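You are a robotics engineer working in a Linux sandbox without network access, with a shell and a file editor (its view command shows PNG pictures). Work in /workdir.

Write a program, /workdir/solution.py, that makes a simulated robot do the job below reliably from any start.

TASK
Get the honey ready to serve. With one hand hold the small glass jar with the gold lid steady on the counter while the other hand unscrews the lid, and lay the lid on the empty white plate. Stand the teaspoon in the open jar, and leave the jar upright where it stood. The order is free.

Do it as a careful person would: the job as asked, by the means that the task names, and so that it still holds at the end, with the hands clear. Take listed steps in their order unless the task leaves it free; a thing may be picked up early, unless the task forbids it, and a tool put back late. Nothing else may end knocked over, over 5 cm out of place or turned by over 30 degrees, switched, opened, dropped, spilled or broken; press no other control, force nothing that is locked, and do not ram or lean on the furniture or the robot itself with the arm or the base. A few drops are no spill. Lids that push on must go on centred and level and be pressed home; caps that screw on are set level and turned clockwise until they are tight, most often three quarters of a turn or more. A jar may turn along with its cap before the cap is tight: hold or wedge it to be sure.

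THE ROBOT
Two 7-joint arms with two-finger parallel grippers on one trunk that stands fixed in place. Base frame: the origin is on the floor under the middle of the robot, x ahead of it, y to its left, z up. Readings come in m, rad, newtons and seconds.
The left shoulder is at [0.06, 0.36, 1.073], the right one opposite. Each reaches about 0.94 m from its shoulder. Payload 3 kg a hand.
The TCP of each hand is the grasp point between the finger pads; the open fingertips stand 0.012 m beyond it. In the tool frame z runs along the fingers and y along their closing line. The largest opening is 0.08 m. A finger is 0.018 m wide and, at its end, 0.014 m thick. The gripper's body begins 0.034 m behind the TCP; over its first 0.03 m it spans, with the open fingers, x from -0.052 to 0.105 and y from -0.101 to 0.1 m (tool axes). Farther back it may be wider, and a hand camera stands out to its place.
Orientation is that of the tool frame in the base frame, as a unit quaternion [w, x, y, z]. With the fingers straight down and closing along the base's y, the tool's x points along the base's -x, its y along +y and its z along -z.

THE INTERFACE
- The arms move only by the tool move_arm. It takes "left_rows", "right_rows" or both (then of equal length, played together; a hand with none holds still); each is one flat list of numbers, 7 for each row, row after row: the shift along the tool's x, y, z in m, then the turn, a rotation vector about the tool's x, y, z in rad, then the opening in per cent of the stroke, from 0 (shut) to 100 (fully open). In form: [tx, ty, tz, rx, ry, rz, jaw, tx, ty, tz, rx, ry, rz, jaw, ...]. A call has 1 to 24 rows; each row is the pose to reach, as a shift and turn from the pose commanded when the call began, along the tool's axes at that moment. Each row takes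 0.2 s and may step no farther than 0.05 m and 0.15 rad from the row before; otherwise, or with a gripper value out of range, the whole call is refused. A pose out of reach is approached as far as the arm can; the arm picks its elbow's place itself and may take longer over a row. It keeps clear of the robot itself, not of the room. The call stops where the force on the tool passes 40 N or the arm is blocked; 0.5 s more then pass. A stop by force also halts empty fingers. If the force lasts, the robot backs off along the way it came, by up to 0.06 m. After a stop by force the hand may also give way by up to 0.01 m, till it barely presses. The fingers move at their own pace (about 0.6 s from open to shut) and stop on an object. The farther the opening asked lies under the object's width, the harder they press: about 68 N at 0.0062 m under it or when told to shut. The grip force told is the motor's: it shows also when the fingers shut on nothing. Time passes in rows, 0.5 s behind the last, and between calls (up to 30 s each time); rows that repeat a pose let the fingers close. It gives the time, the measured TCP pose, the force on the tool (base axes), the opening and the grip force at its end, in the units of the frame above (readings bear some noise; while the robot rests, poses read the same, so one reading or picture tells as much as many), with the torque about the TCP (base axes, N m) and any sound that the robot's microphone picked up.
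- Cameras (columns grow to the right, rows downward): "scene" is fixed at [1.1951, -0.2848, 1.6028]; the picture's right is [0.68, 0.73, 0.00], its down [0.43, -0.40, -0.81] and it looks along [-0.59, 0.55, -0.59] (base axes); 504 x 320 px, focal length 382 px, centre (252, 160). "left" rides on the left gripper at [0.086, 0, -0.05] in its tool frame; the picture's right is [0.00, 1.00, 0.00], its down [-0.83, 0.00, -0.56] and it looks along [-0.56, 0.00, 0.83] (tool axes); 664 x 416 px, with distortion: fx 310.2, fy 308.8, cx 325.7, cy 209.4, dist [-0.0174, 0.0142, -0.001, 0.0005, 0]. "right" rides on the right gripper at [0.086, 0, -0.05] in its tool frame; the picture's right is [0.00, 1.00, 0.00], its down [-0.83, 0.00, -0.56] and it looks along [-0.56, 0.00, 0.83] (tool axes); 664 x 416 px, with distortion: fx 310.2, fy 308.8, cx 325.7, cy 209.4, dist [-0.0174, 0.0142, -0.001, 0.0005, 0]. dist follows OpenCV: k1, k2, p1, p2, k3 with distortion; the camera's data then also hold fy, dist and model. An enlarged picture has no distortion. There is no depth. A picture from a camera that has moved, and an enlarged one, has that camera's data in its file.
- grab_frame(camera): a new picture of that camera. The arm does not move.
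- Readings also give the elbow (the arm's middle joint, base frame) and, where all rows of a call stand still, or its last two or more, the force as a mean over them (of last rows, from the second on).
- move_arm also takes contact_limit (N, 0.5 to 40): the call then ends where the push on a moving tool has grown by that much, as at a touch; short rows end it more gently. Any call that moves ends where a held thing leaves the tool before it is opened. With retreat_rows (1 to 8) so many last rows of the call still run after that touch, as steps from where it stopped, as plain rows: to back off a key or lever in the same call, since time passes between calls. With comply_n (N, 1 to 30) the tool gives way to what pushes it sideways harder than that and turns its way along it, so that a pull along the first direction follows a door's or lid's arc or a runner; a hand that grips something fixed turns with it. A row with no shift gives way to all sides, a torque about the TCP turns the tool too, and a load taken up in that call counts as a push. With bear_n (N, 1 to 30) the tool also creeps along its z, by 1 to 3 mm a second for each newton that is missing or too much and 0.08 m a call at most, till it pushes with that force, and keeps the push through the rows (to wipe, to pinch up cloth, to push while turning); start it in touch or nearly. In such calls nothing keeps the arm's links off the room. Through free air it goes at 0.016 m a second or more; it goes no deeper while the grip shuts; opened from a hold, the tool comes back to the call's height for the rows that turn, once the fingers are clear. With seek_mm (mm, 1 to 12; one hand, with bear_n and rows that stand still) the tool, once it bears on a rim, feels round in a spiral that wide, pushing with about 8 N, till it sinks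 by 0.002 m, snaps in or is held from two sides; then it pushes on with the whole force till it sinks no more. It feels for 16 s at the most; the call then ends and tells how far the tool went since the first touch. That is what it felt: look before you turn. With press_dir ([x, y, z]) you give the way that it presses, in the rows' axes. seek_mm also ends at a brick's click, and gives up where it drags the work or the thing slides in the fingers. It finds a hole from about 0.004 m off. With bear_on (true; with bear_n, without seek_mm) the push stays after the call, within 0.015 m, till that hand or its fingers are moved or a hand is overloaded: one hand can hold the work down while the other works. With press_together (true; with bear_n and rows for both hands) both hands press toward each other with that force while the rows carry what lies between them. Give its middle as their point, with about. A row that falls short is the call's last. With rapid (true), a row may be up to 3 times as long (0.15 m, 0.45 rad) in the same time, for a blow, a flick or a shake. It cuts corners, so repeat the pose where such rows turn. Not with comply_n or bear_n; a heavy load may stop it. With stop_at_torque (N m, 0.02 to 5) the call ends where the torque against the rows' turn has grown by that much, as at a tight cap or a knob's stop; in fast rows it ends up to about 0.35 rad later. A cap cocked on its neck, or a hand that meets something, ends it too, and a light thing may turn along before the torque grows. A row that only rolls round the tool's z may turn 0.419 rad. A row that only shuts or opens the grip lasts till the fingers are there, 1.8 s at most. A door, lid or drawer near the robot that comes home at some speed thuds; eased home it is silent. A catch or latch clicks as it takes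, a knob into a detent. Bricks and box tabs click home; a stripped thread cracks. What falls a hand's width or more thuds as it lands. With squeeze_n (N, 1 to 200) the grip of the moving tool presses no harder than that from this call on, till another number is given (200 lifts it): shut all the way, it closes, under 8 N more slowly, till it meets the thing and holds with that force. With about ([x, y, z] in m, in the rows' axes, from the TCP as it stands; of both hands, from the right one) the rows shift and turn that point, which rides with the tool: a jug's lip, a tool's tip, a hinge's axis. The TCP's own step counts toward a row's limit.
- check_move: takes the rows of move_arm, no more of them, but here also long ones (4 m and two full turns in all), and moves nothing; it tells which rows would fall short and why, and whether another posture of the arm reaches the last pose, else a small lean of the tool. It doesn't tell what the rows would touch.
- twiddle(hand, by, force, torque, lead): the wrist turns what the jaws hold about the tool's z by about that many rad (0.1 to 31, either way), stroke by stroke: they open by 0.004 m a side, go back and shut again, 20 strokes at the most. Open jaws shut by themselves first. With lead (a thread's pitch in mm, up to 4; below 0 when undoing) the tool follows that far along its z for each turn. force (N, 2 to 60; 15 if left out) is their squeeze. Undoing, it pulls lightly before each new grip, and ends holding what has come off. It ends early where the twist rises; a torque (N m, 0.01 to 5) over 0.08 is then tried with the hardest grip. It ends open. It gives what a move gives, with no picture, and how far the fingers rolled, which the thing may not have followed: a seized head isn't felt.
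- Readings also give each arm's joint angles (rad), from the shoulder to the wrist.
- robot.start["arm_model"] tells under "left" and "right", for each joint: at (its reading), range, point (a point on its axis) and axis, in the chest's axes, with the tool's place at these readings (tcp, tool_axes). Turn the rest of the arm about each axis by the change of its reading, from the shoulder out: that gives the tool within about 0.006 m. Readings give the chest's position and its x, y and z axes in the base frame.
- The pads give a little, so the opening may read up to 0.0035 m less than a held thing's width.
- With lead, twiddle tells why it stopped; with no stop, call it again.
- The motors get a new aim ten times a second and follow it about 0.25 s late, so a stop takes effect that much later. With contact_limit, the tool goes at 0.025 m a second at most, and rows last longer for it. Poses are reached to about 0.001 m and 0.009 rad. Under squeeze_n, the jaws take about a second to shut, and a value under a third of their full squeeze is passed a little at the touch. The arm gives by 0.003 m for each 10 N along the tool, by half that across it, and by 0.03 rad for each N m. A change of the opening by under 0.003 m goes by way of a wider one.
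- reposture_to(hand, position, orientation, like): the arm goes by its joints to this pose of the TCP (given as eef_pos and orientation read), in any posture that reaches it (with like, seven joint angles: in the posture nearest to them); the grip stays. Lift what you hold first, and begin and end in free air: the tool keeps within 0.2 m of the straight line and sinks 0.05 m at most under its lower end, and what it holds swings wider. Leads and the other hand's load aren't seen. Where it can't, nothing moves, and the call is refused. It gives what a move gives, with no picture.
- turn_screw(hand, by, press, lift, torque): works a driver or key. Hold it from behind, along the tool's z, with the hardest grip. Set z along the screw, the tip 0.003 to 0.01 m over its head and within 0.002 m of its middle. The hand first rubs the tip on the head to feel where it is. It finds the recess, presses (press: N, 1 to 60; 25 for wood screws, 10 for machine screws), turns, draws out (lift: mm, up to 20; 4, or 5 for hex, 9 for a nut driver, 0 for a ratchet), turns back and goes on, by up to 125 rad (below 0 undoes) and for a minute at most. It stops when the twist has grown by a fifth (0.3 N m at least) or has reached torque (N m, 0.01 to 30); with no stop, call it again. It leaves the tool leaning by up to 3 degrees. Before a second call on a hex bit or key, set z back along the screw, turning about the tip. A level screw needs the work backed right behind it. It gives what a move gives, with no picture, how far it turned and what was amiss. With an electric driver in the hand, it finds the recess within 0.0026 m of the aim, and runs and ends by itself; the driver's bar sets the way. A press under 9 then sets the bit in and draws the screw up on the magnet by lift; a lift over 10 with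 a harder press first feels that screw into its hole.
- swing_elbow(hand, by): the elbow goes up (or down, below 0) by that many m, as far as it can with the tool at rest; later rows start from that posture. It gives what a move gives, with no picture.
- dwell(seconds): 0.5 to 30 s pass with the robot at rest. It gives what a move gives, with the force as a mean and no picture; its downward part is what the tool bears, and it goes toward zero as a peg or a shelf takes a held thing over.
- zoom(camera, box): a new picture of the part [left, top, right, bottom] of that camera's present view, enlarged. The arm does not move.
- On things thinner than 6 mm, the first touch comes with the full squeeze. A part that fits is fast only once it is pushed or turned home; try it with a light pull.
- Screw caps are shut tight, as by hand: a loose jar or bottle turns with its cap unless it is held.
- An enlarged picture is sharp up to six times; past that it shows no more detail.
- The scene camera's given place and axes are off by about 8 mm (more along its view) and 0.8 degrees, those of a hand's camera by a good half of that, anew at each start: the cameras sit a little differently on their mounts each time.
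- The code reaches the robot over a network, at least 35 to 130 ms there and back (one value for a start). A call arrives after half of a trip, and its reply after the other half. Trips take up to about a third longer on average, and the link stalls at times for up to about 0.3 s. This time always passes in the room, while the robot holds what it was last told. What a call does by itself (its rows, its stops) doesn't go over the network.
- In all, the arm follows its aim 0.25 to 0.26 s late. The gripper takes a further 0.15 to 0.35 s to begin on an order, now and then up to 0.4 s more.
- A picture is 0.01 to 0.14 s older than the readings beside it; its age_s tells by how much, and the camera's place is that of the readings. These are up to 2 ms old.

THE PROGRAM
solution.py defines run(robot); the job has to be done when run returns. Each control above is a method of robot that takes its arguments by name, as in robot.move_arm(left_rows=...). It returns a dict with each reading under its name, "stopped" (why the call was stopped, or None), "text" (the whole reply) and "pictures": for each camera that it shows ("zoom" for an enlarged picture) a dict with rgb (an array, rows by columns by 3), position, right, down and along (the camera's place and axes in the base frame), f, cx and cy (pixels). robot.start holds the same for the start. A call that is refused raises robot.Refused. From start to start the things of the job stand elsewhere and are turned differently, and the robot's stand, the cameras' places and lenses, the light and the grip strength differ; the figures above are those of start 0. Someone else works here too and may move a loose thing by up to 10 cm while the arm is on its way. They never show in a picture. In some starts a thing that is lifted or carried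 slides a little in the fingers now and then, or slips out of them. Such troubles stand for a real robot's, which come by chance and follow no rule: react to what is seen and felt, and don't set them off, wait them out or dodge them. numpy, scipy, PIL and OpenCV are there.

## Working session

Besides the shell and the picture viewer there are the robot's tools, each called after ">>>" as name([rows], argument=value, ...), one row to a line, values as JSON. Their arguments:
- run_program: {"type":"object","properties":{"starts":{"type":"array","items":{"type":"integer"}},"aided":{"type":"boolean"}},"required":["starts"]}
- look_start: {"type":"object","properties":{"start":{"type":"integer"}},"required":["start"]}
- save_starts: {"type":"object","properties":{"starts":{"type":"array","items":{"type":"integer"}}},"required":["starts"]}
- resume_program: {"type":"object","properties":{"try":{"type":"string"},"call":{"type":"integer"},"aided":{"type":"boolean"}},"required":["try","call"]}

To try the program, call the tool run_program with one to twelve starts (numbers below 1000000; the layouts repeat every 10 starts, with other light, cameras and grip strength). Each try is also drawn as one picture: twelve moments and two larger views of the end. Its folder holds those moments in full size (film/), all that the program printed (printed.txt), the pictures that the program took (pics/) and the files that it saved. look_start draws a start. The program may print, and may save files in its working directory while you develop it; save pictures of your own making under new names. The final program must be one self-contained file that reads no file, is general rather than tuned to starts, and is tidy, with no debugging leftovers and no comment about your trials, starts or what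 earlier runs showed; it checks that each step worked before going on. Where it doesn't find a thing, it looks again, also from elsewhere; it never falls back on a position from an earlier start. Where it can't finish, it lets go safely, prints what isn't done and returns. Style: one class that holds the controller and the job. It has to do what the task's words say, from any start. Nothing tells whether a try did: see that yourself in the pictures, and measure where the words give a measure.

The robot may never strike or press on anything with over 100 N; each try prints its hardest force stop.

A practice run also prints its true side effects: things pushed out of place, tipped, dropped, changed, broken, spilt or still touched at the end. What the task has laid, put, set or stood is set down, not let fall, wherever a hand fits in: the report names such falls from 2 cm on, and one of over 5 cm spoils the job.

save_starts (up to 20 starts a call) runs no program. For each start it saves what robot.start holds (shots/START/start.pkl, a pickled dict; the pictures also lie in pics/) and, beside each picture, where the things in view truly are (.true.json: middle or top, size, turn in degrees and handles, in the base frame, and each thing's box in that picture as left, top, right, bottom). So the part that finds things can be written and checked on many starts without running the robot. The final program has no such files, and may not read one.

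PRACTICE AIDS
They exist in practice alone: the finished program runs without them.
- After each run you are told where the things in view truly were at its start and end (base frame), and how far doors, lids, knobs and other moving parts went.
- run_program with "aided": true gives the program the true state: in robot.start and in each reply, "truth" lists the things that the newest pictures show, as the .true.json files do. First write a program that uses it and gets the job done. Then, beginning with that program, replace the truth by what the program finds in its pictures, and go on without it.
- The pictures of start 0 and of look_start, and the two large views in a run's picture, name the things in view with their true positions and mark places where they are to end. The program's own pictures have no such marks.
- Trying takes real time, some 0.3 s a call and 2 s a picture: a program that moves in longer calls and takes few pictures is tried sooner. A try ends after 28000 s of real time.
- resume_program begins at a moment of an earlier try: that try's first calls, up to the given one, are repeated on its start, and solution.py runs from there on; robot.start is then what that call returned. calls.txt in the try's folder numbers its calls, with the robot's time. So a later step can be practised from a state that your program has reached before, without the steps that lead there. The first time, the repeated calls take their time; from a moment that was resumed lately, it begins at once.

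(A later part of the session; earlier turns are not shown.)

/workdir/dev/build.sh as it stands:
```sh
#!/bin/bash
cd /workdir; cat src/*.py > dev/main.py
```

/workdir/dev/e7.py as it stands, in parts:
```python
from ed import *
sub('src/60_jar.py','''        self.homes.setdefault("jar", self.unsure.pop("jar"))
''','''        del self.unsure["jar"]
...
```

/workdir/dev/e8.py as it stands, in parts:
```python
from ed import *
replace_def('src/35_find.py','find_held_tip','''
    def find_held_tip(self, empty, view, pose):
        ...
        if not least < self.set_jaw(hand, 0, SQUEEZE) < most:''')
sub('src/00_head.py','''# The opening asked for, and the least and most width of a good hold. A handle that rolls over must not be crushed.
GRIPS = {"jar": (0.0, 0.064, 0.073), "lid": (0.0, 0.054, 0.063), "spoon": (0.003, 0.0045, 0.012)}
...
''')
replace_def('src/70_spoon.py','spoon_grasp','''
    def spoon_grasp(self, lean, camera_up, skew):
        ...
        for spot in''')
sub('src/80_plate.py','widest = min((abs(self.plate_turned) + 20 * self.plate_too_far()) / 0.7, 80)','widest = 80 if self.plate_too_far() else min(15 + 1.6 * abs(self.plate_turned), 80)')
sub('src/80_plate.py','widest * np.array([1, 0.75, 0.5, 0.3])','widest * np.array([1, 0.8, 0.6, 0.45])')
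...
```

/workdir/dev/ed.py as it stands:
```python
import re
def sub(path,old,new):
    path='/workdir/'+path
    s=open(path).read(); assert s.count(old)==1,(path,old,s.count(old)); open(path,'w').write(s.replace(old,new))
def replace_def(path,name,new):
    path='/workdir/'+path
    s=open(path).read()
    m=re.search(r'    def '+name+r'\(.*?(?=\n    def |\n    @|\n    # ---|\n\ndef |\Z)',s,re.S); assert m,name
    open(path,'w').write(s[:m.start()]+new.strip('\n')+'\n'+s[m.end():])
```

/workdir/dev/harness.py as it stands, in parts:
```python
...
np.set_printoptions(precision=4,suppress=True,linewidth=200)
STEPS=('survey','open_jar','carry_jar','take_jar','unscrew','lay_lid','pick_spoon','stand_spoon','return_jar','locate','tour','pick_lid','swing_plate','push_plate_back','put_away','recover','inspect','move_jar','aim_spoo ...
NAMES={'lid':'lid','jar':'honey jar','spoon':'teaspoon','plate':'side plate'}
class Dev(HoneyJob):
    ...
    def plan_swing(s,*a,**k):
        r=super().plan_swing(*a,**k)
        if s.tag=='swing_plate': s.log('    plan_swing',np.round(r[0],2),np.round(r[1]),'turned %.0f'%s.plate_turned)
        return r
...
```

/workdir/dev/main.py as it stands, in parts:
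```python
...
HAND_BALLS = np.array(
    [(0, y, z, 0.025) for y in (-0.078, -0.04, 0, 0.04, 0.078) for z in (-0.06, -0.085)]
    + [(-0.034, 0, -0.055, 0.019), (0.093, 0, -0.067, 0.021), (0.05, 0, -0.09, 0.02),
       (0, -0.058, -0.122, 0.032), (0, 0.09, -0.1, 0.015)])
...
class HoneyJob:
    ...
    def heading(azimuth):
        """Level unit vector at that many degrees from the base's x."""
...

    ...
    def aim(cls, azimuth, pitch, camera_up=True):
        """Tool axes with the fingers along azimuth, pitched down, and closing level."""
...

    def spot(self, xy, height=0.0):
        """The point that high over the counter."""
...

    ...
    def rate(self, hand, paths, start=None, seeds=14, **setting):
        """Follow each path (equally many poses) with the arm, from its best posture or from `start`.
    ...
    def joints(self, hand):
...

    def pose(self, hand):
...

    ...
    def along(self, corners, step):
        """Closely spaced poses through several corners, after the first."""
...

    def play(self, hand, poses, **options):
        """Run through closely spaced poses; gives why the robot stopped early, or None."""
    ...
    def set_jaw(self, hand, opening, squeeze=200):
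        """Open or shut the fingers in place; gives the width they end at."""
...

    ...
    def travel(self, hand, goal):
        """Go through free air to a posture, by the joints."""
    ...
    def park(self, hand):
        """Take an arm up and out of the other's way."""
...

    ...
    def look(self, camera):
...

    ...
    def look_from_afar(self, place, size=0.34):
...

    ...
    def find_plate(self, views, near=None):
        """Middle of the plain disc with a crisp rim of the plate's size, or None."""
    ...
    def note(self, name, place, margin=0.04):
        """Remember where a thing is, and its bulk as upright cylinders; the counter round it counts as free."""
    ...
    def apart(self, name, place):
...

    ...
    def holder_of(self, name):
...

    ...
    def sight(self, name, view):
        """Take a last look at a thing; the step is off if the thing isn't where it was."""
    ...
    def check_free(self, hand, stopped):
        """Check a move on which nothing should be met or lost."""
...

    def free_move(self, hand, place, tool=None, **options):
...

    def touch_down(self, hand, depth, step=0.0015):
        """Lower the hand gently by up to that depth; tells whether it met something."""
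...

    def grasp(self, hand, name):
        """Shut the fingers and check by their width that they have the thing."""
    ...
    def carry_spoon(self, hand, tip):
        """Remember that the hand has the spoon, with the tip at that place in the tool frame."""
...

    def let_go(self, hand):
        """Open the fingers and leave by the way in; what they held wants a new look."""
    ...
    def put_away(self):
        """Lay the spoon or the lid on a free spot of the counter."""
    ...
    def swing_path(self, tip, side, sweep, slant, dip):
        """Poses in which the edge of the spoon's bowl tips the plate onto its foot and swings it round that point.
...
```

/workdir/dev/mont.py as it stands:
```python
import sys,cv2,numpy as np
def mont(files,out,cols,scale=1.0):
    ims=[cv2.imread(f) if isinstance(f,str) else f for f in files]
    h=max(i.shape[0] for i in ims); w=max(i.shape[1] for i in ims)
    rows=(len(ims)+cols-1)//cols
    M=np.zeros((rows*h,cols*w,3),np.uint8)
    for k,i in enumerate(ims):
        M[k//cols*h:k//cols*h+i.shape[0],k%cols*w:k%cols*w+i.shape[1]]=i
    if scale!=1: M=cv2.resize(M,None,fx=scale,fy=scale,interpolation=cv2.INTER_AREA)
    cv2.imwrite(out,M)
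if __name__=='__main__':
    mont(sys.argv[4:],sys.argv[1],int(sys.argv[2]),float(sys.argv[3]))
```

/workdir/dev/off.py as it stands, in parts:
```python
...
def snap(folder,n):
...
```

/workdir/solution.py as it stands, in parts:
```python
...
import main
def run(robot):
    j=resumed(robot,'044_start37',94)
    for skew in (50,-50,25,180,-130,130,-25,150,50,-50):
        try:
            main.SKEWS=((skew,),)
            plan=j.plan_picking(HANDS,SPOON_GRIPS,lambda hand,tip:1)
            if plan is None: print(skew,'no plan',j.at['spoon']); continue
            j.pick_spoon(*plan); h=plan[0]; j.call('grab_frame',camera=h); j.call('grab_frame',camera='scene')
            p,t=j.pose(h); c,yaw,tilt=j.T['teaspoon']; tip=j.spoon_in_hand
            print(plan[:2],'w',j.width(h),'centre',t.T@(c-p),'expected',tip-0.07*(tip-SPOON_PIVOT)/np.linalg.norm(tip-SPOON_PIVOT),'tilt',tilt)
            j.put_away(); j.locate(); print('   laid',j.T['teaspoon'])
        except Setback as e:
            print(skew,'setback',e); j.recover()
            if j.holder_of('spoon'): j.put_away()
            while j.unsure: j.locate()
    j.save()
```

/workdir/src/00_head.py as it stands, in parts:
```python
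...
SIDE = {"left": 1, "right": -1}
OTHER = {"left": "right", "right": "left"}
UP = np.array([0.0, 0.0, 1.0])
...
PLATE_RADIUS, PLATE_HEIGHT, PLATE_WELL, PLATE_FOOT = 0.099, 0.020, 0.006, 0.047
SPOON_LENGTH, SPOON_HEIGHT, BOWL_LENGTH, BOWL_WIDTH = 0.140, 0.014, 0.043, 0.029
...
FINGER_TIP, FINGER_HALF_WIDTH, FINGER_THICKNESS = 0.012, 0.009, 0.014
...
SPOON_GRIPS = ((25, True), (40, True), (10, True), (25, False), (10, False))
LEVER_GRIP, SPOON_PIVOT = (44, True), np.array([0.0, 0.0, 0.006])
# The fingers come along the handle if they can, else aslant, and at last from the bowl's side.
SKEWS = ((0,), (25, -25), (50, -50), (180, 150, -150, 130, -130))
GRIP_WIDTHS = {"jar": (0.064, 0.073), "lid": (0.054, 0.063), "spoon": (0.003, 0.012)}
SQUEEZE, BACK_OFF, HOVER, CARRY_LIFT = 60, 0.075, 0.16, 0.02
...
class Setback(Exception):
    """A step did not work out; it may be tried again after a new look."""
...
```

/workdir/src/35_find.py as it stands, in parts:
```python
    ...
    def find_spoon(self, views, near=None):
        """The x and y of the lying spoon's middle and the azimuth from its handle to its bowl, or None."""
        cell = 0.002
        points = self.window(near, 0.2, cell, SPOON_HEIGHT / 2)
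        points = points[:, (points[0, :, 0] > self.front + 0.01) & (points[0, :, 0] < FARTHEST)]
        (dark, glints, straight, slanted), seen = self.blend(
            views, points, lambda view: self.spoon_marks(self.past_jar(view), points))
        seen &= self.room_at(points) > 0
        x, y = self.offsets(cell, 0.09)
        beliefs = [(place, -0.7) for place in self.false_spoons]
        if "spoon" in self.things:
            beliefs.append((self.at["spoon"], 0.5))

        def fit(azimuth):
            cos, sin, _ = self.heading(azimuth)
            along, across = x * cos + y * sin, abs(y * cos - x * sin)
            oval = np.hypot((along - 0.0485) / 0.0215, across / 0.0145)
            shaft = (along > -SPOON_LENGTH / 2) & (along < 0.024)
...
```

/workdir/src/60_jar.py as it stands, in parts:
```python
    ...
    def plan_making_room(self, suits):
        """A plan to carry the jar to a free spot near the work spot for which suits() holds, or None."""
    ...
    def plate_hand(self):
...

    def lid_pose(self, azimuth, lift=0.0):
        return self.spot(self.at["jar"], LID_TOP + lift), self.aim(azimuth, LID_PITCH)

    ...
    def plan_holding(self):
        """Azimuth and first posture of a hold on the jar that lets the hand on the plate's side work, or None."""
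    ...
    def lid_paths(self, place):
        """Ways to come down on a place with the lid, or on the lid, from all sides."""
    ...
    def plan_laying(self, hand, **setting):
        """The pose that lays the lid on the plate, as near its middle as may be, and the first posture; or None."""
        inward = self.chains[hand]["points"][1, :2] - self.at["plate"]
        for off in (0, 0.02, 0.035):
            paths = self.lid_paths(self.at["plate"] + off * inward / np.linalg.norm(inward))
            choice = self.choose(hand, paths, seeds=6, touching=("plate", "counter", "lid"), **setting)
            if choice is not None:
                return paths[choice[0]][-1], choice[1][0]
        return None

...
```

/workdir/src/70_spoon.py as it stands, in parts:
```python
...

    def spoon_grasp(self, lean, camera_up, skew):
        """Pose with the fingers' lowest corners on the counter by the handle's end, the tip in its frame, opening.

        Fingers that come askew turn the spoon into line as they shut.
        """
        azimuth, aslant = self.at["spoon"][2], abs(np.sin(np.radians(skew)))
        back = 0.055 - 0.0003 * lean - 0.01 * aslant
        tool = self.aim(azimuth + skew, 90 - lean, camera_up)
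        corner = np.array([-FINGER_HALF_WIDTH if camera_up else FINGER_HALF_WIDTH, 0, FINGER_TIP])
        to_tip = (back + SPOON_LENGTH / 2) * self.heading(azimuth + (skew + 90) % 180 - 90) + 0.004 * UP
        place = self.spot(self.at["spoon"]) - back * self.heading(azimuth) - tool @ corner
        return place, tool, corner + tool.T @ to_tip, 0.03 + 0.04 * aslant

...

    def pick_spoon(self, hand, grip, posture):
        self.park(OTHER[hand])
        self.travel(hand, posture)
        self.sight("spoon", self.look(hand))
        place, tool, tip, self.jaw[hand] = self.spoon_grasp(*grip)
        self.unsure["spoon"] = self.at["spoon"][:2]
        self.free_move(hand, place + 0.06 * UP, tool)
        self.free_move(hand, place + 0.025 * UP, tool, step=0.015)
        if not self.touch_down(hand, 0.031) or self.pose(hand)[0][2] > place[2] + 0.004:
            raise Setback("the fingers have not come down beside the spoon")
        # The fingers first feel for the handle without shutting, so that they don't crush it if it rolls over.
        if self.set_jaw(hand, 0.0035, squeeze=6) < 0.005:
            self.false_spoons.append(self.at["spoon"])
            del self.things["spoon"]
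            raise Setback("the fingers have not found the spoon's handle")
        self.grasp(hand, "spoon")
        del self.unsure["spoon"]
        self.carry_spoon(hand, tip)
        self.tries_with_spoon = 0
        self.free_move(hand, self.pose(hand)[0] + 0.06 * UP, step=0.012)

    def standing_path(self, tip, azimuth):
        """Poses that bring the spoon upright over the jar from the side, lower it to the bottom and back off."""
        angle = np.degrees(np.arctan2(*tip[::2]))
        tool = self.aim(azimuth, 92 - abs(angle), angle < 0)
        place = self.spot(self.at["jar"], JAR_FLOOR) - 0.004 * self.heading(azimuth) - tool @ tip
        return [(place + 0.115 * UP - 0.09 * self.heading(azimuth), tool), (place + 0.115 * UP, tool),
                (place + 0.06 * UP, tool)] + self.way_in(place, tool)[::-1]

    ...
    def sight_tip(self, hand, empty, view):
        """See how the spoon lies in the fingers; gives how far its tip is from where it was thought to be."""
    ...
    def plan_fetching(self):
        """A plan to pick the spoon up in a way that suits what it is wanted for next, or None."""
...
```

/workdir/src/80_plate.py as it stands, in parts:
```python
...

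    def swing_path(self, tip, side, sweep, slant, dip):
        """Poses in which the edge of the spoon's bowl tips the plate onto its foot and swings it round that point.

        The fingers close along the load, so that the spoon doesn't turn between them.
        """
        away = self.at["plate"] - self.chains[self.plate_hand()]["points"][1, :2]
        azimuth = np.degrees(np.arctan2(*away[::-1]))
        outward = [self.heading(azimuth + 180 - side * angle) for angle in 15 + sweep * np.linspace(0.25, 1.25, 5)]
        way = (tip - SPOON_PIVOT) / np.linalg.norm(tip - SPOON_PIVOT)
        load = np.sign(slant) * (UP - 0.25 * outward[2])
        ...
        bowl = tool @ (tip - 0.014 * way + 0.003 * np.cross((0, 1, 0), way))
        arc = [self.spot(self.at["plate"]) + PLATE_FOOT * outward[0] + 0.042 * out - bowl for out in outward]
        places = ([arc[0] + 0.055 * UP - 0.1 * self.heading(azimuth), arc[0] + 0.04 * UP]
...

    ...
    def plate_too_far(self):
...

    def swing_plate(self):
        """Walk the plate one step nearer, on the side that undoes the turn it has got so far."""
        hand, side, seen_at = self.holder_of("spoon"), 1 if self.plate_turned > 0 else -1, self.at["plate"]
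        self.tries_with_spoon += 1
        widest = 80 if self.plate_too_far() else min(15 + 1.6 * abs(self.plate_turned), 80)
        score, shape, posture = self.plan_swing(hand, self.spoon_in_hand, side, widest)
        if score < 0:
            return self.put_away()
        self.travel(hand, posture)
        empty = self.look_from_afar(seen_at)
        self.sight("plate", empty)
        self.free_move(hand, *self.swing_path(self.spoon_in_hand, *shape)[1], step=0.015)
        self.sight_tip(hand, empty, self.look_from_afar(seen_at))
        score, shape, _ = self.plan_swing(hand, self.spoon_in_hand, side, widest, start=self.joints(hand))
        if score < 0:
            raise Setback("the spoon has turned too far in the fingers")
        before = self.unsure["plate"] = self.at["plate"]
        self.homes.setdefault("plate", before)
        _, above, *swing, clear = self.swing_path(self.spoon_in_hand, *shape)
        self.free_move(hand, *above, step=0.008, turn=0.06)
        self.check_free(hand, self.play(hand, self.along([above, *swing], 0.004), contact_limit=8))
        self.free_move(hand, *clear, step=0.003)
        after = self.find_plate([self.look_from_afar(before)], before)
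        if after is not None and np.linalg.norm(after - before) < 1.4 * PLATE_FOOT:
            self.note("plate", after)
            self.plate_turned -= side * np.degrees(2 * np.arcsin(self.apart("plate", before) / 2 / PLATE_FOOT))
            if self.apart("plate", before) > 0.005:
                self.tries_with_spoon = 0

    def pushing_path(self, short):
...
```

```bash
cd /workdir; grep -B3 -A3 "{'squeeze_n': 6}" runs/046_start37/log.txt | grep -v "== rec\|move_arm.*{}" | cut -c1-130; grep "== pick_spoon" runs/046_start37/log.txt
```

```text
[104 209s] move_arm left {'contact_limit': 2.5} p [ 0.7632 -0.0097  0.939 ] F [0.3, 1.1, 0.9] T [-0.02, 0.0, 0.06] w 0.0609 clr [ 
[105 215s] move_arm left {'squeeze_n': 6} p [ 0.7632 -0.0097  0.9389] F [-0.5, 1.2, 0.2] T [-0.01, -0.01, 0.0] w 0.0032 clr [ 0.04
[105 215s]    TRUTH teaspoon [0.799 0.008 0.935] 21.0 80
[105 215s] SETBACK pick_spoon the fingers have not found the spoon's handle
--
[122 249s] move_arm right {'contact_limit': 2.5} p [ 0.7636 -0.0141  0.9386] F [1.8, 0.6, 0.0] T [0.02, -0.02, 0.01] w 0.0607 clr 
[123 255s] move_arm right {'squeeze_n': 6} p [ 0.7629 -0.0144  0.9386] F [-0.7, -0.3, 0.3] T [0.01, -0.04, 0.01] w 0.0081 clr [ 0.
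[123 255s]    TRUTH teaspoon [ 0.801 -0.039  0.932] -33.0 3
[124 257s] move_arm right {'squeeze_n': 60} p [ 0.7629 -0.0143  0.9386] F [0.0, 0.1, 0.0] T [-0.03, 0.01, 0.0] w 0.0077 clr [ 0.04
--
[144 302s] move_arm right {'contact_limit': 2.5} p [ 0.7568 -0.1169  0.94  ] F [-0.3, 0.9, 0.1] T [0.0, 0.0, -0.02] w 0.0468 clr [
[145 306s] move_arm right {'squeeze_n': 6} p [ 0.7566 -0.1171  0.9406] F [0.6, 1.1, 2.8] T [0.03, 0.02, 0.0] w 0.0078 clr [ 0.055 
[145 306s]    TRUTH teaspoon [ 0.797 -0.097  0.932] 28.0 18
[146 307s] move_arm right {'squeeze_n': 60} p [ 0.7569 -0.1169  0.9405] F [1.3, 0.1, 2.5] T [-0.01, -0.01, 0.0] w 0.0065 clr [ 0.0
--
[168 354s] move_arm right {'contact_limit': 2.5} p [ 0.7541 -0.1615  0.9397] F [1.2, 0.2, 0.9] T [-0.02, -0.03, 0.01] w 0.047 clr 
[169 359s] move_arm right {'squeeze_n': 6} p [ 0.7544 -0.1613  0.9397] F [0.0, 0.3, 0.5] T [-0.03, 0.02, -0.02] w 0.0083 clr [ 0.0
[169 359s]    TRUTH teaspoon [ 0.797 -0.178  0.932] -22.0 1
[170 360s] move_arm right {'squeeze_n': 60} p [ 0.7544 -0.1613  0.9397] F [0.6, 0.0, -0.5] T [0.01, -0.01, 0.04] w 0.0074 clr [ 0.
--
[193 410s] move_arm right {'contact_limit': 2.5} p [ 0.6738 -0.1956  0.9401] F [-1.2, 0.2, 1.3] T [0.02, -0.02, 0.03] w 0.0499 clr
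[194 415s] move_arm right {'squeeze_n': 6} p [ 0.6749 -0.1956  0.9413] F [0.8, -0.5, 3.3] T [0.0, 0.04, 0.01] w 0.0033 clr [ 0.09 
[194 415s]    TRUTH teaspoon [ 0.714 -0.22   0.936] -26.0 84
[194 415s] SETBACK pick_spoon the fingers have not found the spoon's handle
--
[209 450s] move_arm right {'contact_limit': 2.5} p [ 0.6837 -0.1929  0.9399] F [-0.6, -0.4, 0.5] T [0.0, -0.01, 0.05] w 0.0611 clr
[210 456s] move_arm right {'squeeze_n': 6} p [ 0.6847 -0.1924  0.9402] F [-0.6, 0.2, 0.7] T [0.01, -0.01, 0.0] w 0.0034 clr [ 0.09
[210 456s]    TRUTH teaspoon [ 0.724 -0.176  0.935] 17.0 81
[210 456s] SETBACK pick_spoon the fingers have not found the spoon's handle
--
[223 485s] move_arm right {'contact_limit': 2.5} p [ 0.6898 -0.1956  0.9402] F [0.4, -0.5, 0.5] T [0.01, 0.0, 0.0] w 0.0605 clr [ 
[224 490s] move_arm right {'squeeze_n': 6} p [ 0.6898 -0.1955  0.9405] F [-0.5, -0.4, 0.7] T [-0.02, -0.03, 0.02] w 0.0033 clr [ 0
[224 490s]    TRUTH teaspoon [ 0.728 -0.219  0.936] -25.0 89
[224 490s] SETBACK pick_spoon the fingers have not found the spoon's handle
[94 185s] == pick_spoon ['left', (10, True, 50)] 
[116 233s] == pick_spoon ['right', (10, True, -50)] 
[138 284s] == pick_spoon ['right', (25, True, 25)] 
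[162 335s] == pick_spoon ['right', (25, True, -25)] 
[186 389s] == pick_spoon ['right', (25, True, 150)] 
[201 426s] == pick_spoon ['right', (25, True, 50)] 
[217 467s] == pick_spoon ['right', (25, True, -50)] 
```

```bash
cd /workdir/dev; cat > e9.py <<'E'
from ed import *
sub('src/70_spoon.py','''        # The fingers first feel for the handle without shutting, so that they don't crush it if it rolls over.
        if self.set_jaw(hand, 0.0035, squeeze=6) < 0.005:
''','''        if not self.feel_handle(hand):
''')
sub('src/70_spoon.py','''    def pick_spoon(self''','''    def feel_handle(self, hand):
        """Nudge the handle into line, let it settle and close lightly; tells whether it is between the fingers.

        They stop short of shutting, so that they don't crush a handle that rolls over.
        """
        self.set_jaw(hand, 0.008, squeeze=10)
        for _ in range(3):
            self.set_jaw(hand, 0.02)
            if self.set_jaw(hand, 0.0035, squeeze=6) > 0.005:
                return True
        return False

    def pick_spoon(self''')
E
python3 e9.py; sh build.sh; cd ..; sed -i 's/(50,-50,25,180,-130,130,-25,150,50,-50)/(50,-50,50,150,-50,-150,50,130,-130,25)/' solution.py
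```

```text
(no output)
```

>>> resume_program(try="044_start37", call=94, aided=true)

```text
start 37: the program ran to its end; ended at 505 s after 142 calls; force stops 1, the hardest at 40 N; side effects: none; picture: runs/047_start37/film.png
truly, at the start (base frame, m): honey jar middle [0.615, 0.0, 0.973], turned 155.0 degrees; side plate middle [0.786, 0.384, 0.935], turned -151.0 degrees; teaspoon middle [0.801, -0.024, 0.932], turned -19.0 degrees; honey jar top [0.615, 0.0, 0.929], turned 155.0 degrees; lid middle [0.615, 0.0, 1.017], turned 155.0 degrees
truly, at the end (base frame, m): honey jar middle [0.616, 0.001, 0.973], turned 155.0 degrees; side plate middle [0.786, 0.384, 0.935], turned -151.0 degrees; teaspoon middle [0.795, 0.08, 0.933], turned 0.0 degrees; honey jar top [0.616, 0.001, 0.929], turned 155.0 degrees; lid middle [0.788, 0.384, 0.938], turned 75.0 degrees; middle unit top drawer middle [0.745, 0.207, 0.77], slid to 0.0 (shut 0.0, open 0.48)
truly, parts that move: middle unit top drawer slides from 0 (shut) to 480 (open) mm: 0 at the start, 0 to 0 on the way, 0 at the end
('left', (10, True, 50)) w 0.0077 centre [0.0432 0.0001 0.0148] expected [0.0358 0.     0.0135] tilt 3
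   laid (array([0.8  , 0.08 , 0.932]), 0.0, 0)
-50 setback the left hand has not got the spoon
('left', (25, True, 50)) w 0.0075 centre [0.0338 0.0005 0.0235] expected [ 0.0304 -0.      0.0221] tilt 176
   laid (array([0.795, 0.079, 0.933]), 0.0, 176)
150 no plan [0.7939 0.0795 0.    ]
-50 setback the fingers have not found the spoon's handle
-150 no plan [  0.7819   0.0355 306.    ]
50 setback the fingers have not found the spoon's handle
130 no plan [0.8119 0.0695 0.    ]
-130 no plan [0.8119 0.0695 0.    ]
('left', (10, True, 25)) w 0.0077 centre [ 0.0385 -0.      0.0125] expected [0.0392 0.     0.0142] tilt 177
   laid (array([0.795, 0.08 , 0.933]), 0.0, 176)
```

```bash
cd /workdir; awk '/== pick_spoon/{f=1} /== put_away|== locate/{f=0} f' runs/047_start37/log.txt | grep -v "reposture\|move_arm.*{}\|== rec" | sed 's/T \[[^]]*\]//; s/clr \[[^]]*\]//' | cut -c1-170 | sed -n '12,75p'
```

```text
[122 248s] == pick_spoon ['left', (40, True, -50)] 
[126 256s]     find_spoon 1 -> [0.7964 0.0794 1.    ] score 3.93 err mm [-3.6 -0.6]
[129 266s] move_arm left {'contact_limit': 2.5} p [0.7601 0.0806 0.9401] F [-0.4, -0.3, 0.0]  w 0.0607  ['stopped in row 20 (left hand): the force on the tool changed by 
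[130 272s] move_arm left {'squeeze_n': 10} p [0.7594 0.0812 0.9401] F [-0.2, 0.2, 0.9]  w 0.0078  
[130 272s]    TRUTH teaspoon [0.792 0.049 0.933] -41.0 40
[131 273s] move_arm left {'squeeze_n': 200} p [0.7601 0.0804 0.9402] F [-0.4, 0.1, 0.0]  w 0.0197  
[131 273s]    TRUTH teaspoon [0.797 0.054 0.932] -42.0 13
[132 276s] move_arm left {'squeeze_n': 6} p [0.7599 0.0808 0.9406] F [-0.2, -0.1, 1.6]  w 0.0081  
[132 276s]    TRUTH teaspoon [0.788 0.043 0.932] -55.0 16
[133 278s] move_arm left {'squeeze_n': 60} p [0.7602 0.0819 0.9448] F [2.1, 1.4, 9.5]  w 0.0013  
[133 278s]    TRUTH teaspoon [0.788 0.045 0.935] -59.0 86
[133 278s] SETBACK pick_spoon the left hand has not got the spoon
[134 280s] move_arm left {'squeeze_n': 200} p [0.76   0.0821 0.9449] F [-0.8, -0.1, -0.3]  w 0.0189  
[134 280s]    TRUTH teaspoon [0.775 0.038 0.932] -64.0 18
[137 286s] move_arm left {'squeeze_n': 200} p [0.7265 0.119  1.0852] F [0.0, -0.1, 0.2]  w 0.0794  
[141 290s] == pick_spoon ['left', (25, True, 50)] 
[145 298s]     find_spoon 1 -> [  0.7764   0.0394 295.    ] score 3.51 err mm [1.4 1.4]
[148 308s] move_arm left {'contact_limit': 2.5} p [0.7641 0.0739 0.94  ] F [-0.4, -0.4, -0.2]  w 0.0606  ['stopped in row 19 (left hand): the force on the tool changed by
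[149 314s] move_arm left {'squeeze_n': 10} p [0.7642 0.0742 0.9401] F [0.4, -0.1, -0.5]  w 0.0085  
[149 314s]    TRUTH teaspoon [0.804 0.064 0.933] -14.0 176
[150 316s] move_arm left {'squeeze_n': 200} p [0.7642 0.0742 0.9401] F [-0.3, 0.5, 0.2]  w 0.02  
[151 319s] move_arm left {'squeeze_n': 6} p [0.7642 0.0743 0.9401] F [-0.9, -0.3, -0.3]  w 0.0085  
[152 320s] move_arm left {'squeeze_n': 60} p [0.7642 0.0744 0.9401] F [0.5, -1.0, 1.4]  w 0.0075  
[153 322s]    TRUTH teaspoon [0.803 0.064 0.994] -15.0 176
[168 348s] == pick_spoon ['left', (25, True, -50)] 
[172 357s]     find_spoon 1 -> [0.7939 0.0795 1.    ] score 3.81 err mm [-1.1  0.5]
[175 367s] move_arm left {'contact_limit': 2.5} p [0.7533 0.0777 0.9399] F [0.3, -0.6, -0.6]  w 0.0606  ['stopped in row 19 (left hand): the force on the tool changed by 
[176 372s] move_arm left {'squeeze_n': 10} p [0.7543 0.0777 0.9401] F [0.0, -0.6, 0.3]  w 0.0073  
[176 372s]    TRUTH teaspoon [0.779 0.039 0.935] -63.0 53
[177 374s] move_arm left {'squeeze_n': 200} p [0.7543 0.0777 0.9401] F [-0.7, -0.6, -0.7]  w 0.0206  
[177 374s]    TRUTH teaspoon [0.774 0.036 0.932] -62.0 13
[178 378s] move_arm left {'squeeze_n': 6} p [0.7534 0.0773 0.9423] F [0.7, 0.6, 2.4]  w 0.004  ['stopped in row 4 (left hand): the held thing left the tool; the comman']
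[178 378s]    TRUTH teaspoon [0.782 0.038 0.932] -56.0 1
[179 380s] move_arm left {'squeeze_n': 200} p [0.7534 0.0773 0.9423] F [1.0, -0.4, -0.5]  w 0.0201  
[180 383s] move_arm left {'squeeze_n': 6} p [0.7534 0.0774 0.9424] F [-0.2, 0.7, 1.3]  w 0.0044  
[180 383s]    TRUTH teaspoon [0.782 0.037 0.932] -55.0 2
[181 385s] move_arm left {'squeeze_n': 200} p [0.7534 0.0774 0.9424] F [0.1, 0.4, -0.2]  w 0.0204  
[181 385s]    TRUTH teaspoon [0.782 0.038 0.932] -55.0 0
[182 388s] move_arm left {'squeeze_n': 6} p [0.7535 0.0775 0.9424] F [1.4, 0.4, 2.3]  w 0.004  
[182 388s]    TRUTH teaspoon [0.781 0.037 0.932] -54.0 3
[182 388s] SETBACK pick_spoon the fingers have not found the spoon's handle
[183 389s] move_arm left {'squeeze_n': 200} p [0.7534 0.0775 0.9424] F [0.2, 0.5, -0.6]  w 0.0219  
[183 389s]    TRUTH teaspoon [0.78  0.036 0.932] -54.0 18
[186 395s] move_arm left {'squeeze_n': 200} p [0.7348 0.1021 1.0855] F [0.1, 0.1, -0.3]  w 0.0801  
[190 400s] == pick_spoon ['left', (25, True, 50)] 
[193 408s]     find_spoon 1 -> [  0.7799   0.0375 304.    ] score 3.39 err mm [-0.1  1.5]
[196 418s] move_arm left {'contact_limit': 2.5} p [0.7609 0.0698 0.9401] F [-0.2, 0.3, 0.2]  w 0.0609  ['stopped in row 18 (left hand): the force on the tool changed by a
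[197 423s] move_arm left {'squeeze_n': 10} p [0.7614 0.0705 0.9403] F [0.0, -1.2, 0.4]  w 0.0067  
[197 423s]    TRUTH teaspoon [0.806 0.067 0.934] -10.0 120
[198 425s] move_arm left {'squeeze_n': 200} p [0.7614 0.0705 0.9403] F [0.5, 0.1, -0.2]  w 0.0196  
[198 425s]    TRUTH teaspoon [0.807 0.074 0.93 ] 2.0 155
[199 428s] move_arm left {'squeeze_n': 6} p [0.7613 0.0704 0.94  ] F [0.2, 0.4, 1.5]  w 0.0027  
[199 428s]    TRUTH teaspoon [0.806 0.069 0.935] 4.0 91
[200 430s] move_arm left {'squeeze_n': 200} p [0.7616 0.0702 0.9401] F [-0.6, 0.6, -0.2]  w 0.0199  
[200 430s]    TRUTH teaspoon [0.806 0.08  0.932] 10.0 5
[201 432s] move_arm left {'squeeze_n': 6} p [0.7615 0.0697 0.9426] F [-0.7, -0.4, 1.8]  w 0.0  ['stops so far: 1, the hardest at 40 N', 'stopped in row 1 (left hand): the
[201 432s]    TRUTH teaspoon [0.808 0.072 0.932] 1.0 0
[202 433s] move_arm left {'squeeze_n': 200} p [0.7616 0.0697 0.9416] F [0.6, 0.4, -0.5]  w 0.0198  ['stops so far: 1, the hardest at 40 N']
[202 433s]    TRUTH teaspoon [0.808 0.071 0.932] 1.0 5
[203 437s] move_arm left {'squeeze_n': 6} p [0.7614 0.0697 0.9424] F [0.4, 0.1, 1.7]  w 0.004  ['stops so far: 1, the hardest at 40 N']
[203 437s]    TRUTH teaspoon [0.808 0.07  0.932] -2.0 3
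[203 437s] SETBACK pick_spoon the fingers have not found the spoon's handle
[204 438s] move_arm left {'squeeze_n': 200} p [0.7614 0.0697 0.9413] F [-0.4, -0.3, 0.5]  w 0.0221  ['stops so far: 1, the hardest at 40 N']
[204 438s]    TRUTH teaspoon [0.809 0.072 0.932] -2.0 13
```

```bash
cd /workdir/dev; cat > e10.py <<'E'
from ed import *
s=open('../src/70_spoon.py').read()
a=s.index('    def feel_handle'); b=s.index('    def standing_path')
s=s[:a]+'''    def pick_spoon(self, hand, grip, posture):
        """Take the spoon up by its handle; fingers that come askew only turn it into line for the next try."""
        self.park(OTHER[hand])
        self.travel(hand, posture)
        self.sight("spoon", self.look(hand))
        place, tool, tip, self.jaw[hand] = self.spoon_grasp(*grip)
        self.unsure["spoon"] = self.at["spoon"][:2]
        self.free_move(hand, place + 0.06 * UP, tool)
        self.free_move(hand, place + 0.025 * UP, tool, step=0.015)
        if not self.touch_down(hand, 0.031) or self.pose(hand)[0][2] > place[2] + 0.004:
            raise Setback("the fingers have not come down beside the spoon")
        if grip[2] % 180:
            self.set_jaw(hand, 0.009, squeeze=10)
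            del self.things["spoon"]
            return self.let_go(hand)
        # The fingers stop short of shutting at first, so that they don't crush a handle that rolls over.
        if any(self.set_jaw(hand, 0.0035, squeeze) < 0.005 for squeeze in (6, SQUEEZE)):
            self.false_spoons.append(self.at["spoon"])
            del self.things["spoon"]
            raise Setback("the fingers have not found the spoon's handle")
        self.grasp(hand, "spoon")
        del self.unsure["spoon"]
        self.carry_spoon(hand, tip)
        self.tries_with_spoon = 0
        self.free_move(hand, self.pose(hand)[0] + 0.06 * UP, step=0.012)

'''+s[b:]
open('../src/70_spoon.py','w').write(s)
replace_def('src/70_spoon.py','spoon_grasp','''
    def spoon_grasp(self, lean, camera_up, skew):
        """The pose with the fingers' lowest corners on the counter by the handle's end, the tip in it, the opening."""
        azimuth, back = self.at["spoon"][2], 0.055 - 0.0003 * lean - (0.01 if skew else 0)
        tool = self.aim(azimuth + skew, 90 - lean, camera_up)
        corner = np.array([-FINGER_HALF_WIDTH if camera_up else FINGER_HALF_WIDTH, 0, FINGER_TIP])
        to_tip = (back + SPOON_LENGTH / 2) * self.heading(azimuth + (skew + 90) % 180 - 90) + 0.004 * UP
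        place = self.spot(self.at["spoon"]) - back * self.heading(azimuth) - tool @ corner
        return place, tool, corner + tool.T @ to_tip, 0.03 + 0.04 * abs(self.heading(skew)[1])
''')
sub('src/35_find.py','(place, -0.7)','(place, -0.4)')
sub('src/00_head.py','SKEWS = ((0,), (25, -25), (50, -50), (180, 150, -150, 130, -130))','SKEWS = ((0,), (30, -30), (55, -55), (180,), (150, -150, 125, -125))')
sub('src/00_head.py','else aslant,','else askew,')
E
python3 e10.py; sh build.sh; cd ..;  echo "import sys; sys.path.insert(0,'/workdir/dev')
from harness import run" > solution.py
```

```text
(no output)
```

>>> run_program(starts=[52,62], aided=true)

```text
start 52: the program ran to its end; ended at 46 s after 38 calls; force stops 0; side effects: none; picture: runs/048_start52/film.png
truly, at the start (base frame, m): honey jar middle [0.844, 0.137, 0.973], turned -74.0 degrees; side plate middle [1.112, 0.196, 0.935], turned 111.0 degrees; teaspoon middle [0.677, -0.071, 0.932], turned -54.0 degrees; honey jar top [0.844, 0.137, 0.929], turned -74.0 degrees; lid middle [0.844, 0.137, 1.017], turned -74.0 degrees
truly, at the end (base frame, m): honey jar middle [0.844, 0.137, 0.973], turned -74.0 degrees; side plate middle [1.112, 0.196, 0.935], turned 111.0 degrees; teaspoon middle [0.677, -0.071, 0.932], turned -54.0 degrees; honey jar top [0.844, 0.137, 0.929], turned -74.0 degrees; lid middle [0.844, 0.137, 1.017], turned -74.0 degrees
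FAIL 38 IndexError('tuple index out of range')
calls 38 cpu 57 TRUE lid-plate 0.274 h 0.092 tilt 0 | spoon-jar 0.267 h 0.007 | jar tilt 0

start 62: the program ran to its end; ended at 47 s after 38 calls; force stops 0; side effects: none; picture: runs/048_start62/film.png
truly, at the start (base frame, m): honey jar middle [0.844, 0.137, 0.973], turned -74.0 degrees; side plate middle [1.112, 0.196, 0.935], turned 111.0 degrees; teaspoon middle [0.677, -0.071, 0.932], turned -54.0 degrees; honey jar top [0.844, 0.137, 0.929], turned -74.0 degrees; lid middle [0.844, 0.137, 1.017], turned -74.0 degrees
truly, at the end (base frame, m): honey jar middle [0.844, 0.137, 0.973], turned -74.0 degrees; side plate middle [1.112, 0.196, 0.935], turned 111.0 degrees; teaspoon middle [0.677, -0.071, 0.932], turned -54.0 degrees; honey jar top [0.844, 0.137, 0.929], turned -74.0 degrees; lid middle [0.844, 0.137, 1.017], turned -74.0 degrees
FAIL 38 IndexError('tuple index out of range')
calls 38 cpu 55 TRUE lid-plate 0.274 h 0.092 tilt 0 | spoon-jar 0.267 h 0.007 | jar tilt 0
```

```bash
cd /workdir; tail -32 runs/048_start52/log.txt | cut -c1-160 | grep -v "^ *[\^~]"
```

```text
    try: return f(s,*a,**k)
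  File "/workdir/dev/main.py", line 1342, in fetch_spoon
    plan = self.plan_fetching()
  File "/workdir/dev/main.py", line 1336, in plan_fetching
    return self.plan_picking([self.plate_hand()], [LEVER_GRIP], lambda hand, tip: min(
        self.plan_swing(hand, tip, side, 80, other=False)[0] for side in (-1, 1)))
  File "/workdir/dev/main.py", line 1247, in plan_picking
    use = rate_use(hand, tip) if scores.max() > 0 else -1
  File "/workdir/dev/main.py", line 1336, in <lambda>
    return self.plan_picking([self.plate_hand()], [LEVER_GRIP], lambda hand, tip: min(
        self.plan_swing(hand, tip, side, 80, other=False)[0] for side in (-1, 1)))
  File "/workdir/dev/main.py", line 1337, in <genexpr>
    self.plan_swing(hand, tip, side, 80, other=False)[0] for side in (-1, 1)))
  File "/workdir/dev/harness.py", line 44, in plan_swing
    r=super().plan_swing(*a,**k)
  File "/workdir/dev/main.py", line 1398, in plan_swing
    scores, postures = self.rate(hand, [self.swing_path(tip, *shape) for shape in shapes], seeds=10,
                                 touching=("plate", "spoon", "counter"), jaw=0, **setting)
  File "/workdir/dev/main.py", line 232, in rate
    for k in range(places.shape[1]):
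IndexError: tuple index out of range
```

```bash
cd /workdir/dev; cat > t34.py <<'E'
from off import *
j,vs=snap('045_start52',71); print(j.at,j.held); h='left'; tip=j.spoon_in_hand
for pl in ((1.112,0.196),(1.095,0.2),(1.07,0.2)):
  j.note('plate',np.array(pl))
  for side in (-1,1):
    rows=[]
    for slant in (0,15,25,35,45):
        r=[]
        for dip in (29,32,35,38,42):
            sw=[20,30,40,50,60,70,80]
            P=[j.swing_path(tip,side,s,slant,dip) for s in sw]
            gap=min(P[0][2][0][2]+HAND_BALLS[:,:3]@P[0][2][1][2]-HAND_BALLS[:,3])-j.counter
            sc,_=j.rate(h,P,seeds=10,touching=('plate','spoon','counter'),jaw=0,other=False)
            r.append('%2d(%2.0f)'%(max([s for s,c in zip(sw,sc) if c>0],default=0),gap*1000))
        rows.append('%d: '%slant+' '.join(r))
    print(pl,side,' | '.join(rows))
E
python3 t34.py
```

```text
{'jar': array([0.6788, 0.162 ]), 'plate': array([1.112, 0.196]), 'spoon': array([  0.676,  -0.07 , 307.   ])} {'left': 'spoon', 'right': None}
(1.112, 0.196) -1 0:  0(-62)  0(-56)  0(-48)  0(-41)  0(-31) | 15:  0(-8) 20( 0) 30( 9) 40(17) 40(29) | 25:  0(-7)  0( 2)  0(10)  0(19) 20(30) | 35:  0(-5)  0( 3)  0(12)  0(20)  0(31) | 45:  0(-4)  0( 5)  0(13)  0(22)  0(33)
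(1.112, 0.196) 1 0:  0(-62)  0(-56)  0(-48)  0(-41)  0(-31) | 15: 40( 1) 30(10) 20(18) 20(27)  0(38) | 25: 40( 3) 40(12) 30(20) 30(28)  0(40) | 35:  0( 4) 40(13) 30(21) 30(30) 20(41) | 45:  0( 5)  0(14)  0(23) 20(31)  0(42)
(1.095, 0.2) -1 0:  0(-62)  0(-56)  0(-48)  0(-41)  0(-31) | 15: 20(-8) 20( 0) 30( 9) 40(17) 50(29) | 25:  0(-7)  0( 2)  0(10)  0(19) 20(30) | 35:  0(-5)  0( 3)  0(12)  0(20)  0(31) | 45:  0(-4)  0( 5)  0(13)  0(22)  0(33)
(1.095, 0.2) 1 0:  0(-62)  0(-56)  0(-48)  0(-41)  0(-31) | 15: 50( 1) 50(10) 40(18) 30(27) 20(38) | 25: 60( 3) 50(12) 50(20) 40(28) 30(40) | 35:  0( 4) 50(13) 50(21) 40(30) 30(41) | 45:  0( 5)  0(14)  0(23) 40(31) 30(42)
(1.07, 0.2) -1 0:  0(-62)  0(-56)  0(-48)  0(-41)  0(-31) | 15: 20(-8) 20( 0) 20( 9) 20(17) 30(29) | 25:  0(-7)  0( 2)  0(10)  0(19)  0(30) | 35:  0(-5)  0( 3)  0(12)  0(20)  0(31) | 45:  0(-4)  0( 5)  0(13)  0(22)  0(33)
(1.07, 0.2) 1 0:  0(-62)  0(-56)  0(-48)  0(-41)  0(-31) | 15: 80( 1) 70(10) 60(18) 50(27) 40(38) | 25: 80( 3) 80(12) 70(20) 60(28) 50(40) | 35: 80( 4) 80(13) 70(21) 70(30) 60(41) | 45:  0( 5)  0(14)  0(23) 60(31) 60(42)
```

```bash
cd /workdir/dev; sed -i "s/^for pl in .*/j.note('jar',np.array([0.68,-0.12]))\nfor pl in ((1.112,0.196),(1.095,0.2),(1.05,0.2),(1.0,0.21)):/; s/(0,15,25,35,45)/(10,15,25,35)/; s/(29,32,35,38,42)/(32,35,38,42)/" t34.py; python3 t34.py
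```

```text
{'jar': array([0.6788, 0.162 ]), 'plate': array([1.112, 0.196]), 'spoon': array([  0.676,  -0.07 , 307.   ])} {'left': 'spoon', 'right': None}
(1.112, 0.196) -1 10: 50(-1) 50( 8) 40(17) 30(28) | 15: 50( 0) 40( 9) 40(17) 40(29) | 25: 40( 2) 40(10) 40(19) 30(30) | 35: 30( 3) 30(12) 30(20) 30(31)
(1.112, 0.196) 1 10: 30( 9) 20(18)  0(26)  0(37) | 15: 30(10) 20(18) 20(27)  0(38) | 25: 40(12) 30(20) 20(28)  0(40) | 35: 40(13) 30(21) 30(30) 20(41)
(1.095, 0.2) -1 10: 60(-1) 60( 8) 60(17) 50(28) | 15: 60( 0) 60( 9) 60(17) 60(29) | 25: 50( 2) 60(10) 50(19) 50(30) | 35: 30( 3) 50(12) 50(20) 50(31)
(1.095, 0.2) 1 10: 40( 9) 30(18) 30(26) 20(37) | 15: 50(10) 40(18) 30(27) 20(38) | 25: 50(12) 50(20) 40(28) 30(40) | 35: 50(13) 50(21) 40(30) 30(41)
(1.05, 0.2) -1 10: 80(-1) 80( 8) 80(17) 80(28) | 15: 80( 0) 80( 9) 80(17) 80(29) | 25: 30( 2) 80(10) 80(19) 80(30) | 35: 70( 3) 80(12) 80(20) 80(31)
(1.05, 0.2) 1 10: 80( 9) 70(18) 60(26) 50(37) | 15: 80(10) 80(18) 70(27) 60(38) | 25: 80(12) 80(20) 80(28) 70(40) | 35: 80(13) 80(21) 80(30) 80(41)
(1.0, 0.21) -1 10: 80(-1) 80( 8) 80(17) 80(28) | 15: 80( 0) 80( 9) 80(17) 80(29) | 25:  0( 2) 80(10) 80(19) 80(30) | 35: 20( 3) 70(12) 80(20) 80(31)
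(1.0, 0.21) 1 10: 80( 9) 80(18) 80(26) 80(37) | 15: 80(10) 80(18) 80(27) 80(38) | 25: 80(12) 80(20) 80(28) 80(40) | 35: 80(13) 80(21) 80(30) 80(41)
```

```bash
cd /workdir/dev; cat > e11.py <<'E'
from ed import *
sub('src/60_jar.py','''    def lid_pose(self''','''    def plate_bearing(self):
        """The azimuth from that hand's shoulder to the plate."""
        x, y = self.at["plate"] - self.chains[self.plate_hand()]["points"][1, :2]
        return np.degrees(np.arctan2(y, x))

    def plate_nearer(self, by):
        return self.at["plate"] - by * self.heading(self.plate_bearing())[:2]

    def lid_pose(self''')
sub('src/60_jar.py','''        inward = self.chains[hand]["points"][1, :2] - self.at["plate"]
''','')
sub('src/60_jar.py','self.lid_paths(self.at["plate"] + off * inward / np.linalg.norm(inward))','self.lid_paths(self.plate_nearer(off))')
sub('src/80_plate.py','def swing_path(self, tip, side, sweep, slant, dip):','def swing_path(self, plate, tip, side, sweep, slant, dip):')
sub('src/80_plate.py','''        away = self.at["plate"] - self.chains[self.plate_hand()]["points"][1, :2]
        azimuth = np.degrees(np.arctan2(*away[::-1]))
''','''        azimuth = self.plate_bearing()
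''')
sub('src/80_plate.py','[self.spot(self.at["plate"]) + PLATE_FOOT','[self.spot(plate) + PLATE_FOOT')
replace_def('src/80_plate.py','plan_swing','''
    def plan_swing(self, hand, plate, tip, side, widest, **setting):
        """Score, path and first posture of the widest swing that the arm can make."""
        shapes = list(itertools.product(widest * np.array([1, 0.8, 0.62, 0.48]), (15, 25, 35), (32, 35, 38)))
        paths = [self.swing_path(plate, tip, side, sweep, SIDE[hand] * slant, dip) for sweep, slant, dip in shapes]
        scores, postures = self.rate(hand, paths, seeds=8, touching=("plate", "spoon", "counter"), jaw=0, **setting)
        lowest = [min(place[2] + HAND_BALLS[:, :3] @ tool[2] - HAND_BALLS[:, 3]) for _, _, (place, tool), *_ in paths]
        scores[np.array(lowest) < self.counter + 0.012] = -1
        best = np.argmax((scores > 0) * (scores + np.array(shapes)[:, 0] / 15))
        self.debug = shapes[best]
        return scores[best], paths[best], postures[best, 0]
''')
sub('src/70_spoon.py','''                self.plan_swing(hand, tip, side, 80, other=False)[0] for side in (-1, 1)))''',
'''                self.plan_swing(hand, self.plate_nearer(by), tip, side, WIDEST_SWEEP, other=False)[0]
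                for side in (-1, 1) for by in (0, 0.08)))''')
sub('src/00_head.py','LEVER_GRIP, SPOON_PIVOT = (44, True),','LEVER_GRIP, WIDEST_SWEEP, SPOON_PIVOT = (44, True), 80,')
replace_def('src/80_plate.py','swing_plate','''
    def swing_plate(self):
        """Walk the plate one step nearer, on the side that undoes the turn it has got so far."""
        hand, side = self.holder_of("spoon"), 1 if self.plate_turned >= 0 else -1
        self.tries_with_spoon += 1
        widest = WIDEST_SWEEP if self.plate_too_far() else min(15 + 1.6 * abs(self.plate_turned), WIDEST_SWEEP)
        score, path, posture = self.plan_swing(hand, self.at["plate"], self.spoon_in_hand, side, widest)
        if score < 0:
            return self.put_away()
        self.travel(hand, posture)
        self.sight("plate", empty := self.look_from_afar(self.at["plate"]))
        self.free_move(hand, *path[1], step=0.015)
        self.sight_tip(hand, empty, self.look_again(empty))
        before = self.at["plate"]
        score, path, _ = self.plan_swing(hand, before, self.spoon_in_hand, side, widest, start=self.joints(hand))
        if score < 0:
            raise Setback("the spoon has turned too far in the fingers")
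        self.homes.setdefault("plate", before)
        self.unsure["plate"] = before
        self.free_move(hand, *path[1], step=0.008, turn=0.06)
        self.check_free(hand, self.play(hand, self.along(path[1:-1], 0.004), contact_limit=8))
        self.free_move(hand, *path[-1], step=0.003)
        after = self.find_plate([self.look_from_afar(before)], before)
        if after is not None and np.linalg.norm(after - before) < 1.4 * PLATE_FOOT:
            self.note("plate", after)
            self.plate_turned -= side * np.degrees(2 * np.arcsin(self.apart("plate", before) / 2 / PLATE_FOOT))
            if self.apart("plate", before) > 0.003:
                self.tries_with_spoon = 0
''')
sub('src/80_plate.py','''        self.sight("plate", empty := self.look_from_afar(self.at["plate"]))
''','''        seen_at = self.at["plate"]
        empty = self.look_from_afar(seen_at)
        self.sight("plate", empty)
''')
sub('src/80_plate.py','self.look_again(empty)','self.look_from_afar(seen_at)')
sub('dev/harness.py','np.round(r[1]),','np.round(s.debug),')
E
python3 e11.py; sh build.sh; cat > t35.py <<'E'
from off import *
j,vs=snap('048_start52',38); t=time.time(); print(j.plan_fetching(),time.time()-t)
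c=j.plan_making_room(lambda: j.plan_fetching() and (j.jar_open or j.plan_holding())); print(c and (c[0],c[1],c[3][-1]),time.time()-t)
E
python3 t35.py
```

```text
None 9.37783169746399
('left', np.int64(-60), array([0.8 , 0.04])) 46.72427415847778
```

>>> run_program(starts=[52,62], aided=true)

```text
start 52: the program ran to its end; ended at 770 s after 445 calls; force stops 0; side effects: none; picture: runs/049_start52/film.png
truly, at the start (base frame, m): honey jar middle [0.844, 0.137, 0.973], turned -74.0 degrees; side plate middle [1.112, 0.196, 0.935], turned 111.0 degrees; teaspoon middle [0.677, -0.071, 0.932], turned -54.0 degrees; honey jar top [0.844, 0.137, 0.929], turned -74.0 degrees; lid middle [0.844, 0.137, 1.017], turned -74.0 degrees
truly, at the end (base frame, m): honey jar middle [0.845, 0.136, 0.973], turned -74.0 degrees; side plate middle [1.076, 0.199, 0.935], turned 101.0 degrees; teaspoon middle [0.846, 0.122, 0.996], turned 97.0 degrees; honey jar top [0.845, 0.136, 0.929], turned -74.0 degrees
truly, parts that move: middle unit top drawer slides from 0 (shut) to 480 (open) mm: 0 at the start, 0 to 0 on the way, 0 at the end
Setback: the left hand was stopped: stopped in row 17 (left hand): the force on the tool changed by as much as was asked; the commanded pose now lies on the row's line, as far along as the tool got
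The honey is ready to serve.
calls 443 cpu 174 TRUE lid-plate 0.019 h 0.013 tilt 0 | spoon-jar 0.014 h 0.071 | jar tilt 0

start 62: the program ran to its end; ended at 452 s after 254 calls; force stops 0; side effects: side plate was pushed out of place; picture: runs/049_start62/film.png
truly, at the start (base frame, m): honey jar middle [0.844, 0.137, 0.973], turned -74.0 degrees; side plate middle [1.112, 0.196, 0.935], turned 111.0 degrees; teaspoon middle [0.677, -0.071, 0.932], turned -54.0 degrees; honey jar top [0.844, 0.137, 0.929], turned -74.0 degrees; lid middle [0.844, 0.137, 1.017], turned -74.0 degrees
truly, at the end (base frame, m): honey jar middle [0.846, 0.136, 0.973], turned -75.0 degrees; side plate middle [1.048, 0.203, 0.935], turned 113.0 degrees; teaspoon middle [0.974, 0.231, 0.943], turned 33.0 degrees; honey jar top [0.846, 0.136, 0.929], turned -75.0 degrees
truly, parts that move: middle unit second drawer slides from 0 (shut) to 480 (open) mm: 0 at the start, 0 to 0 on the way, 0 at the end
Setback: the left hand was stopped: stopped in row 13 (left hand): the force on the tool changed by as much as was asked; the commanded pose now lies on the row's line, as far along as the tool got
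Setback: the spoon has slipped out of the left hand
Setback: the spoon has slipped out of the left hand
Setback: the spoon is out of reach
Setback: the spoon is out of reach
Setback: the spoon is out of reach
Setback: the spoon is out of reach
Not done: unscrewing the lid; laying the lid on the plate; standing the spoon in the jar; leaving the jar where it stood; leaving the plate where it stood; a last look at it all.
calls 254 cpu 280 TRUE lid-plate 0.213 h 0.092 tilt 0 | spoon-jar 0.159 h 0.018 | jar tilt 0
```

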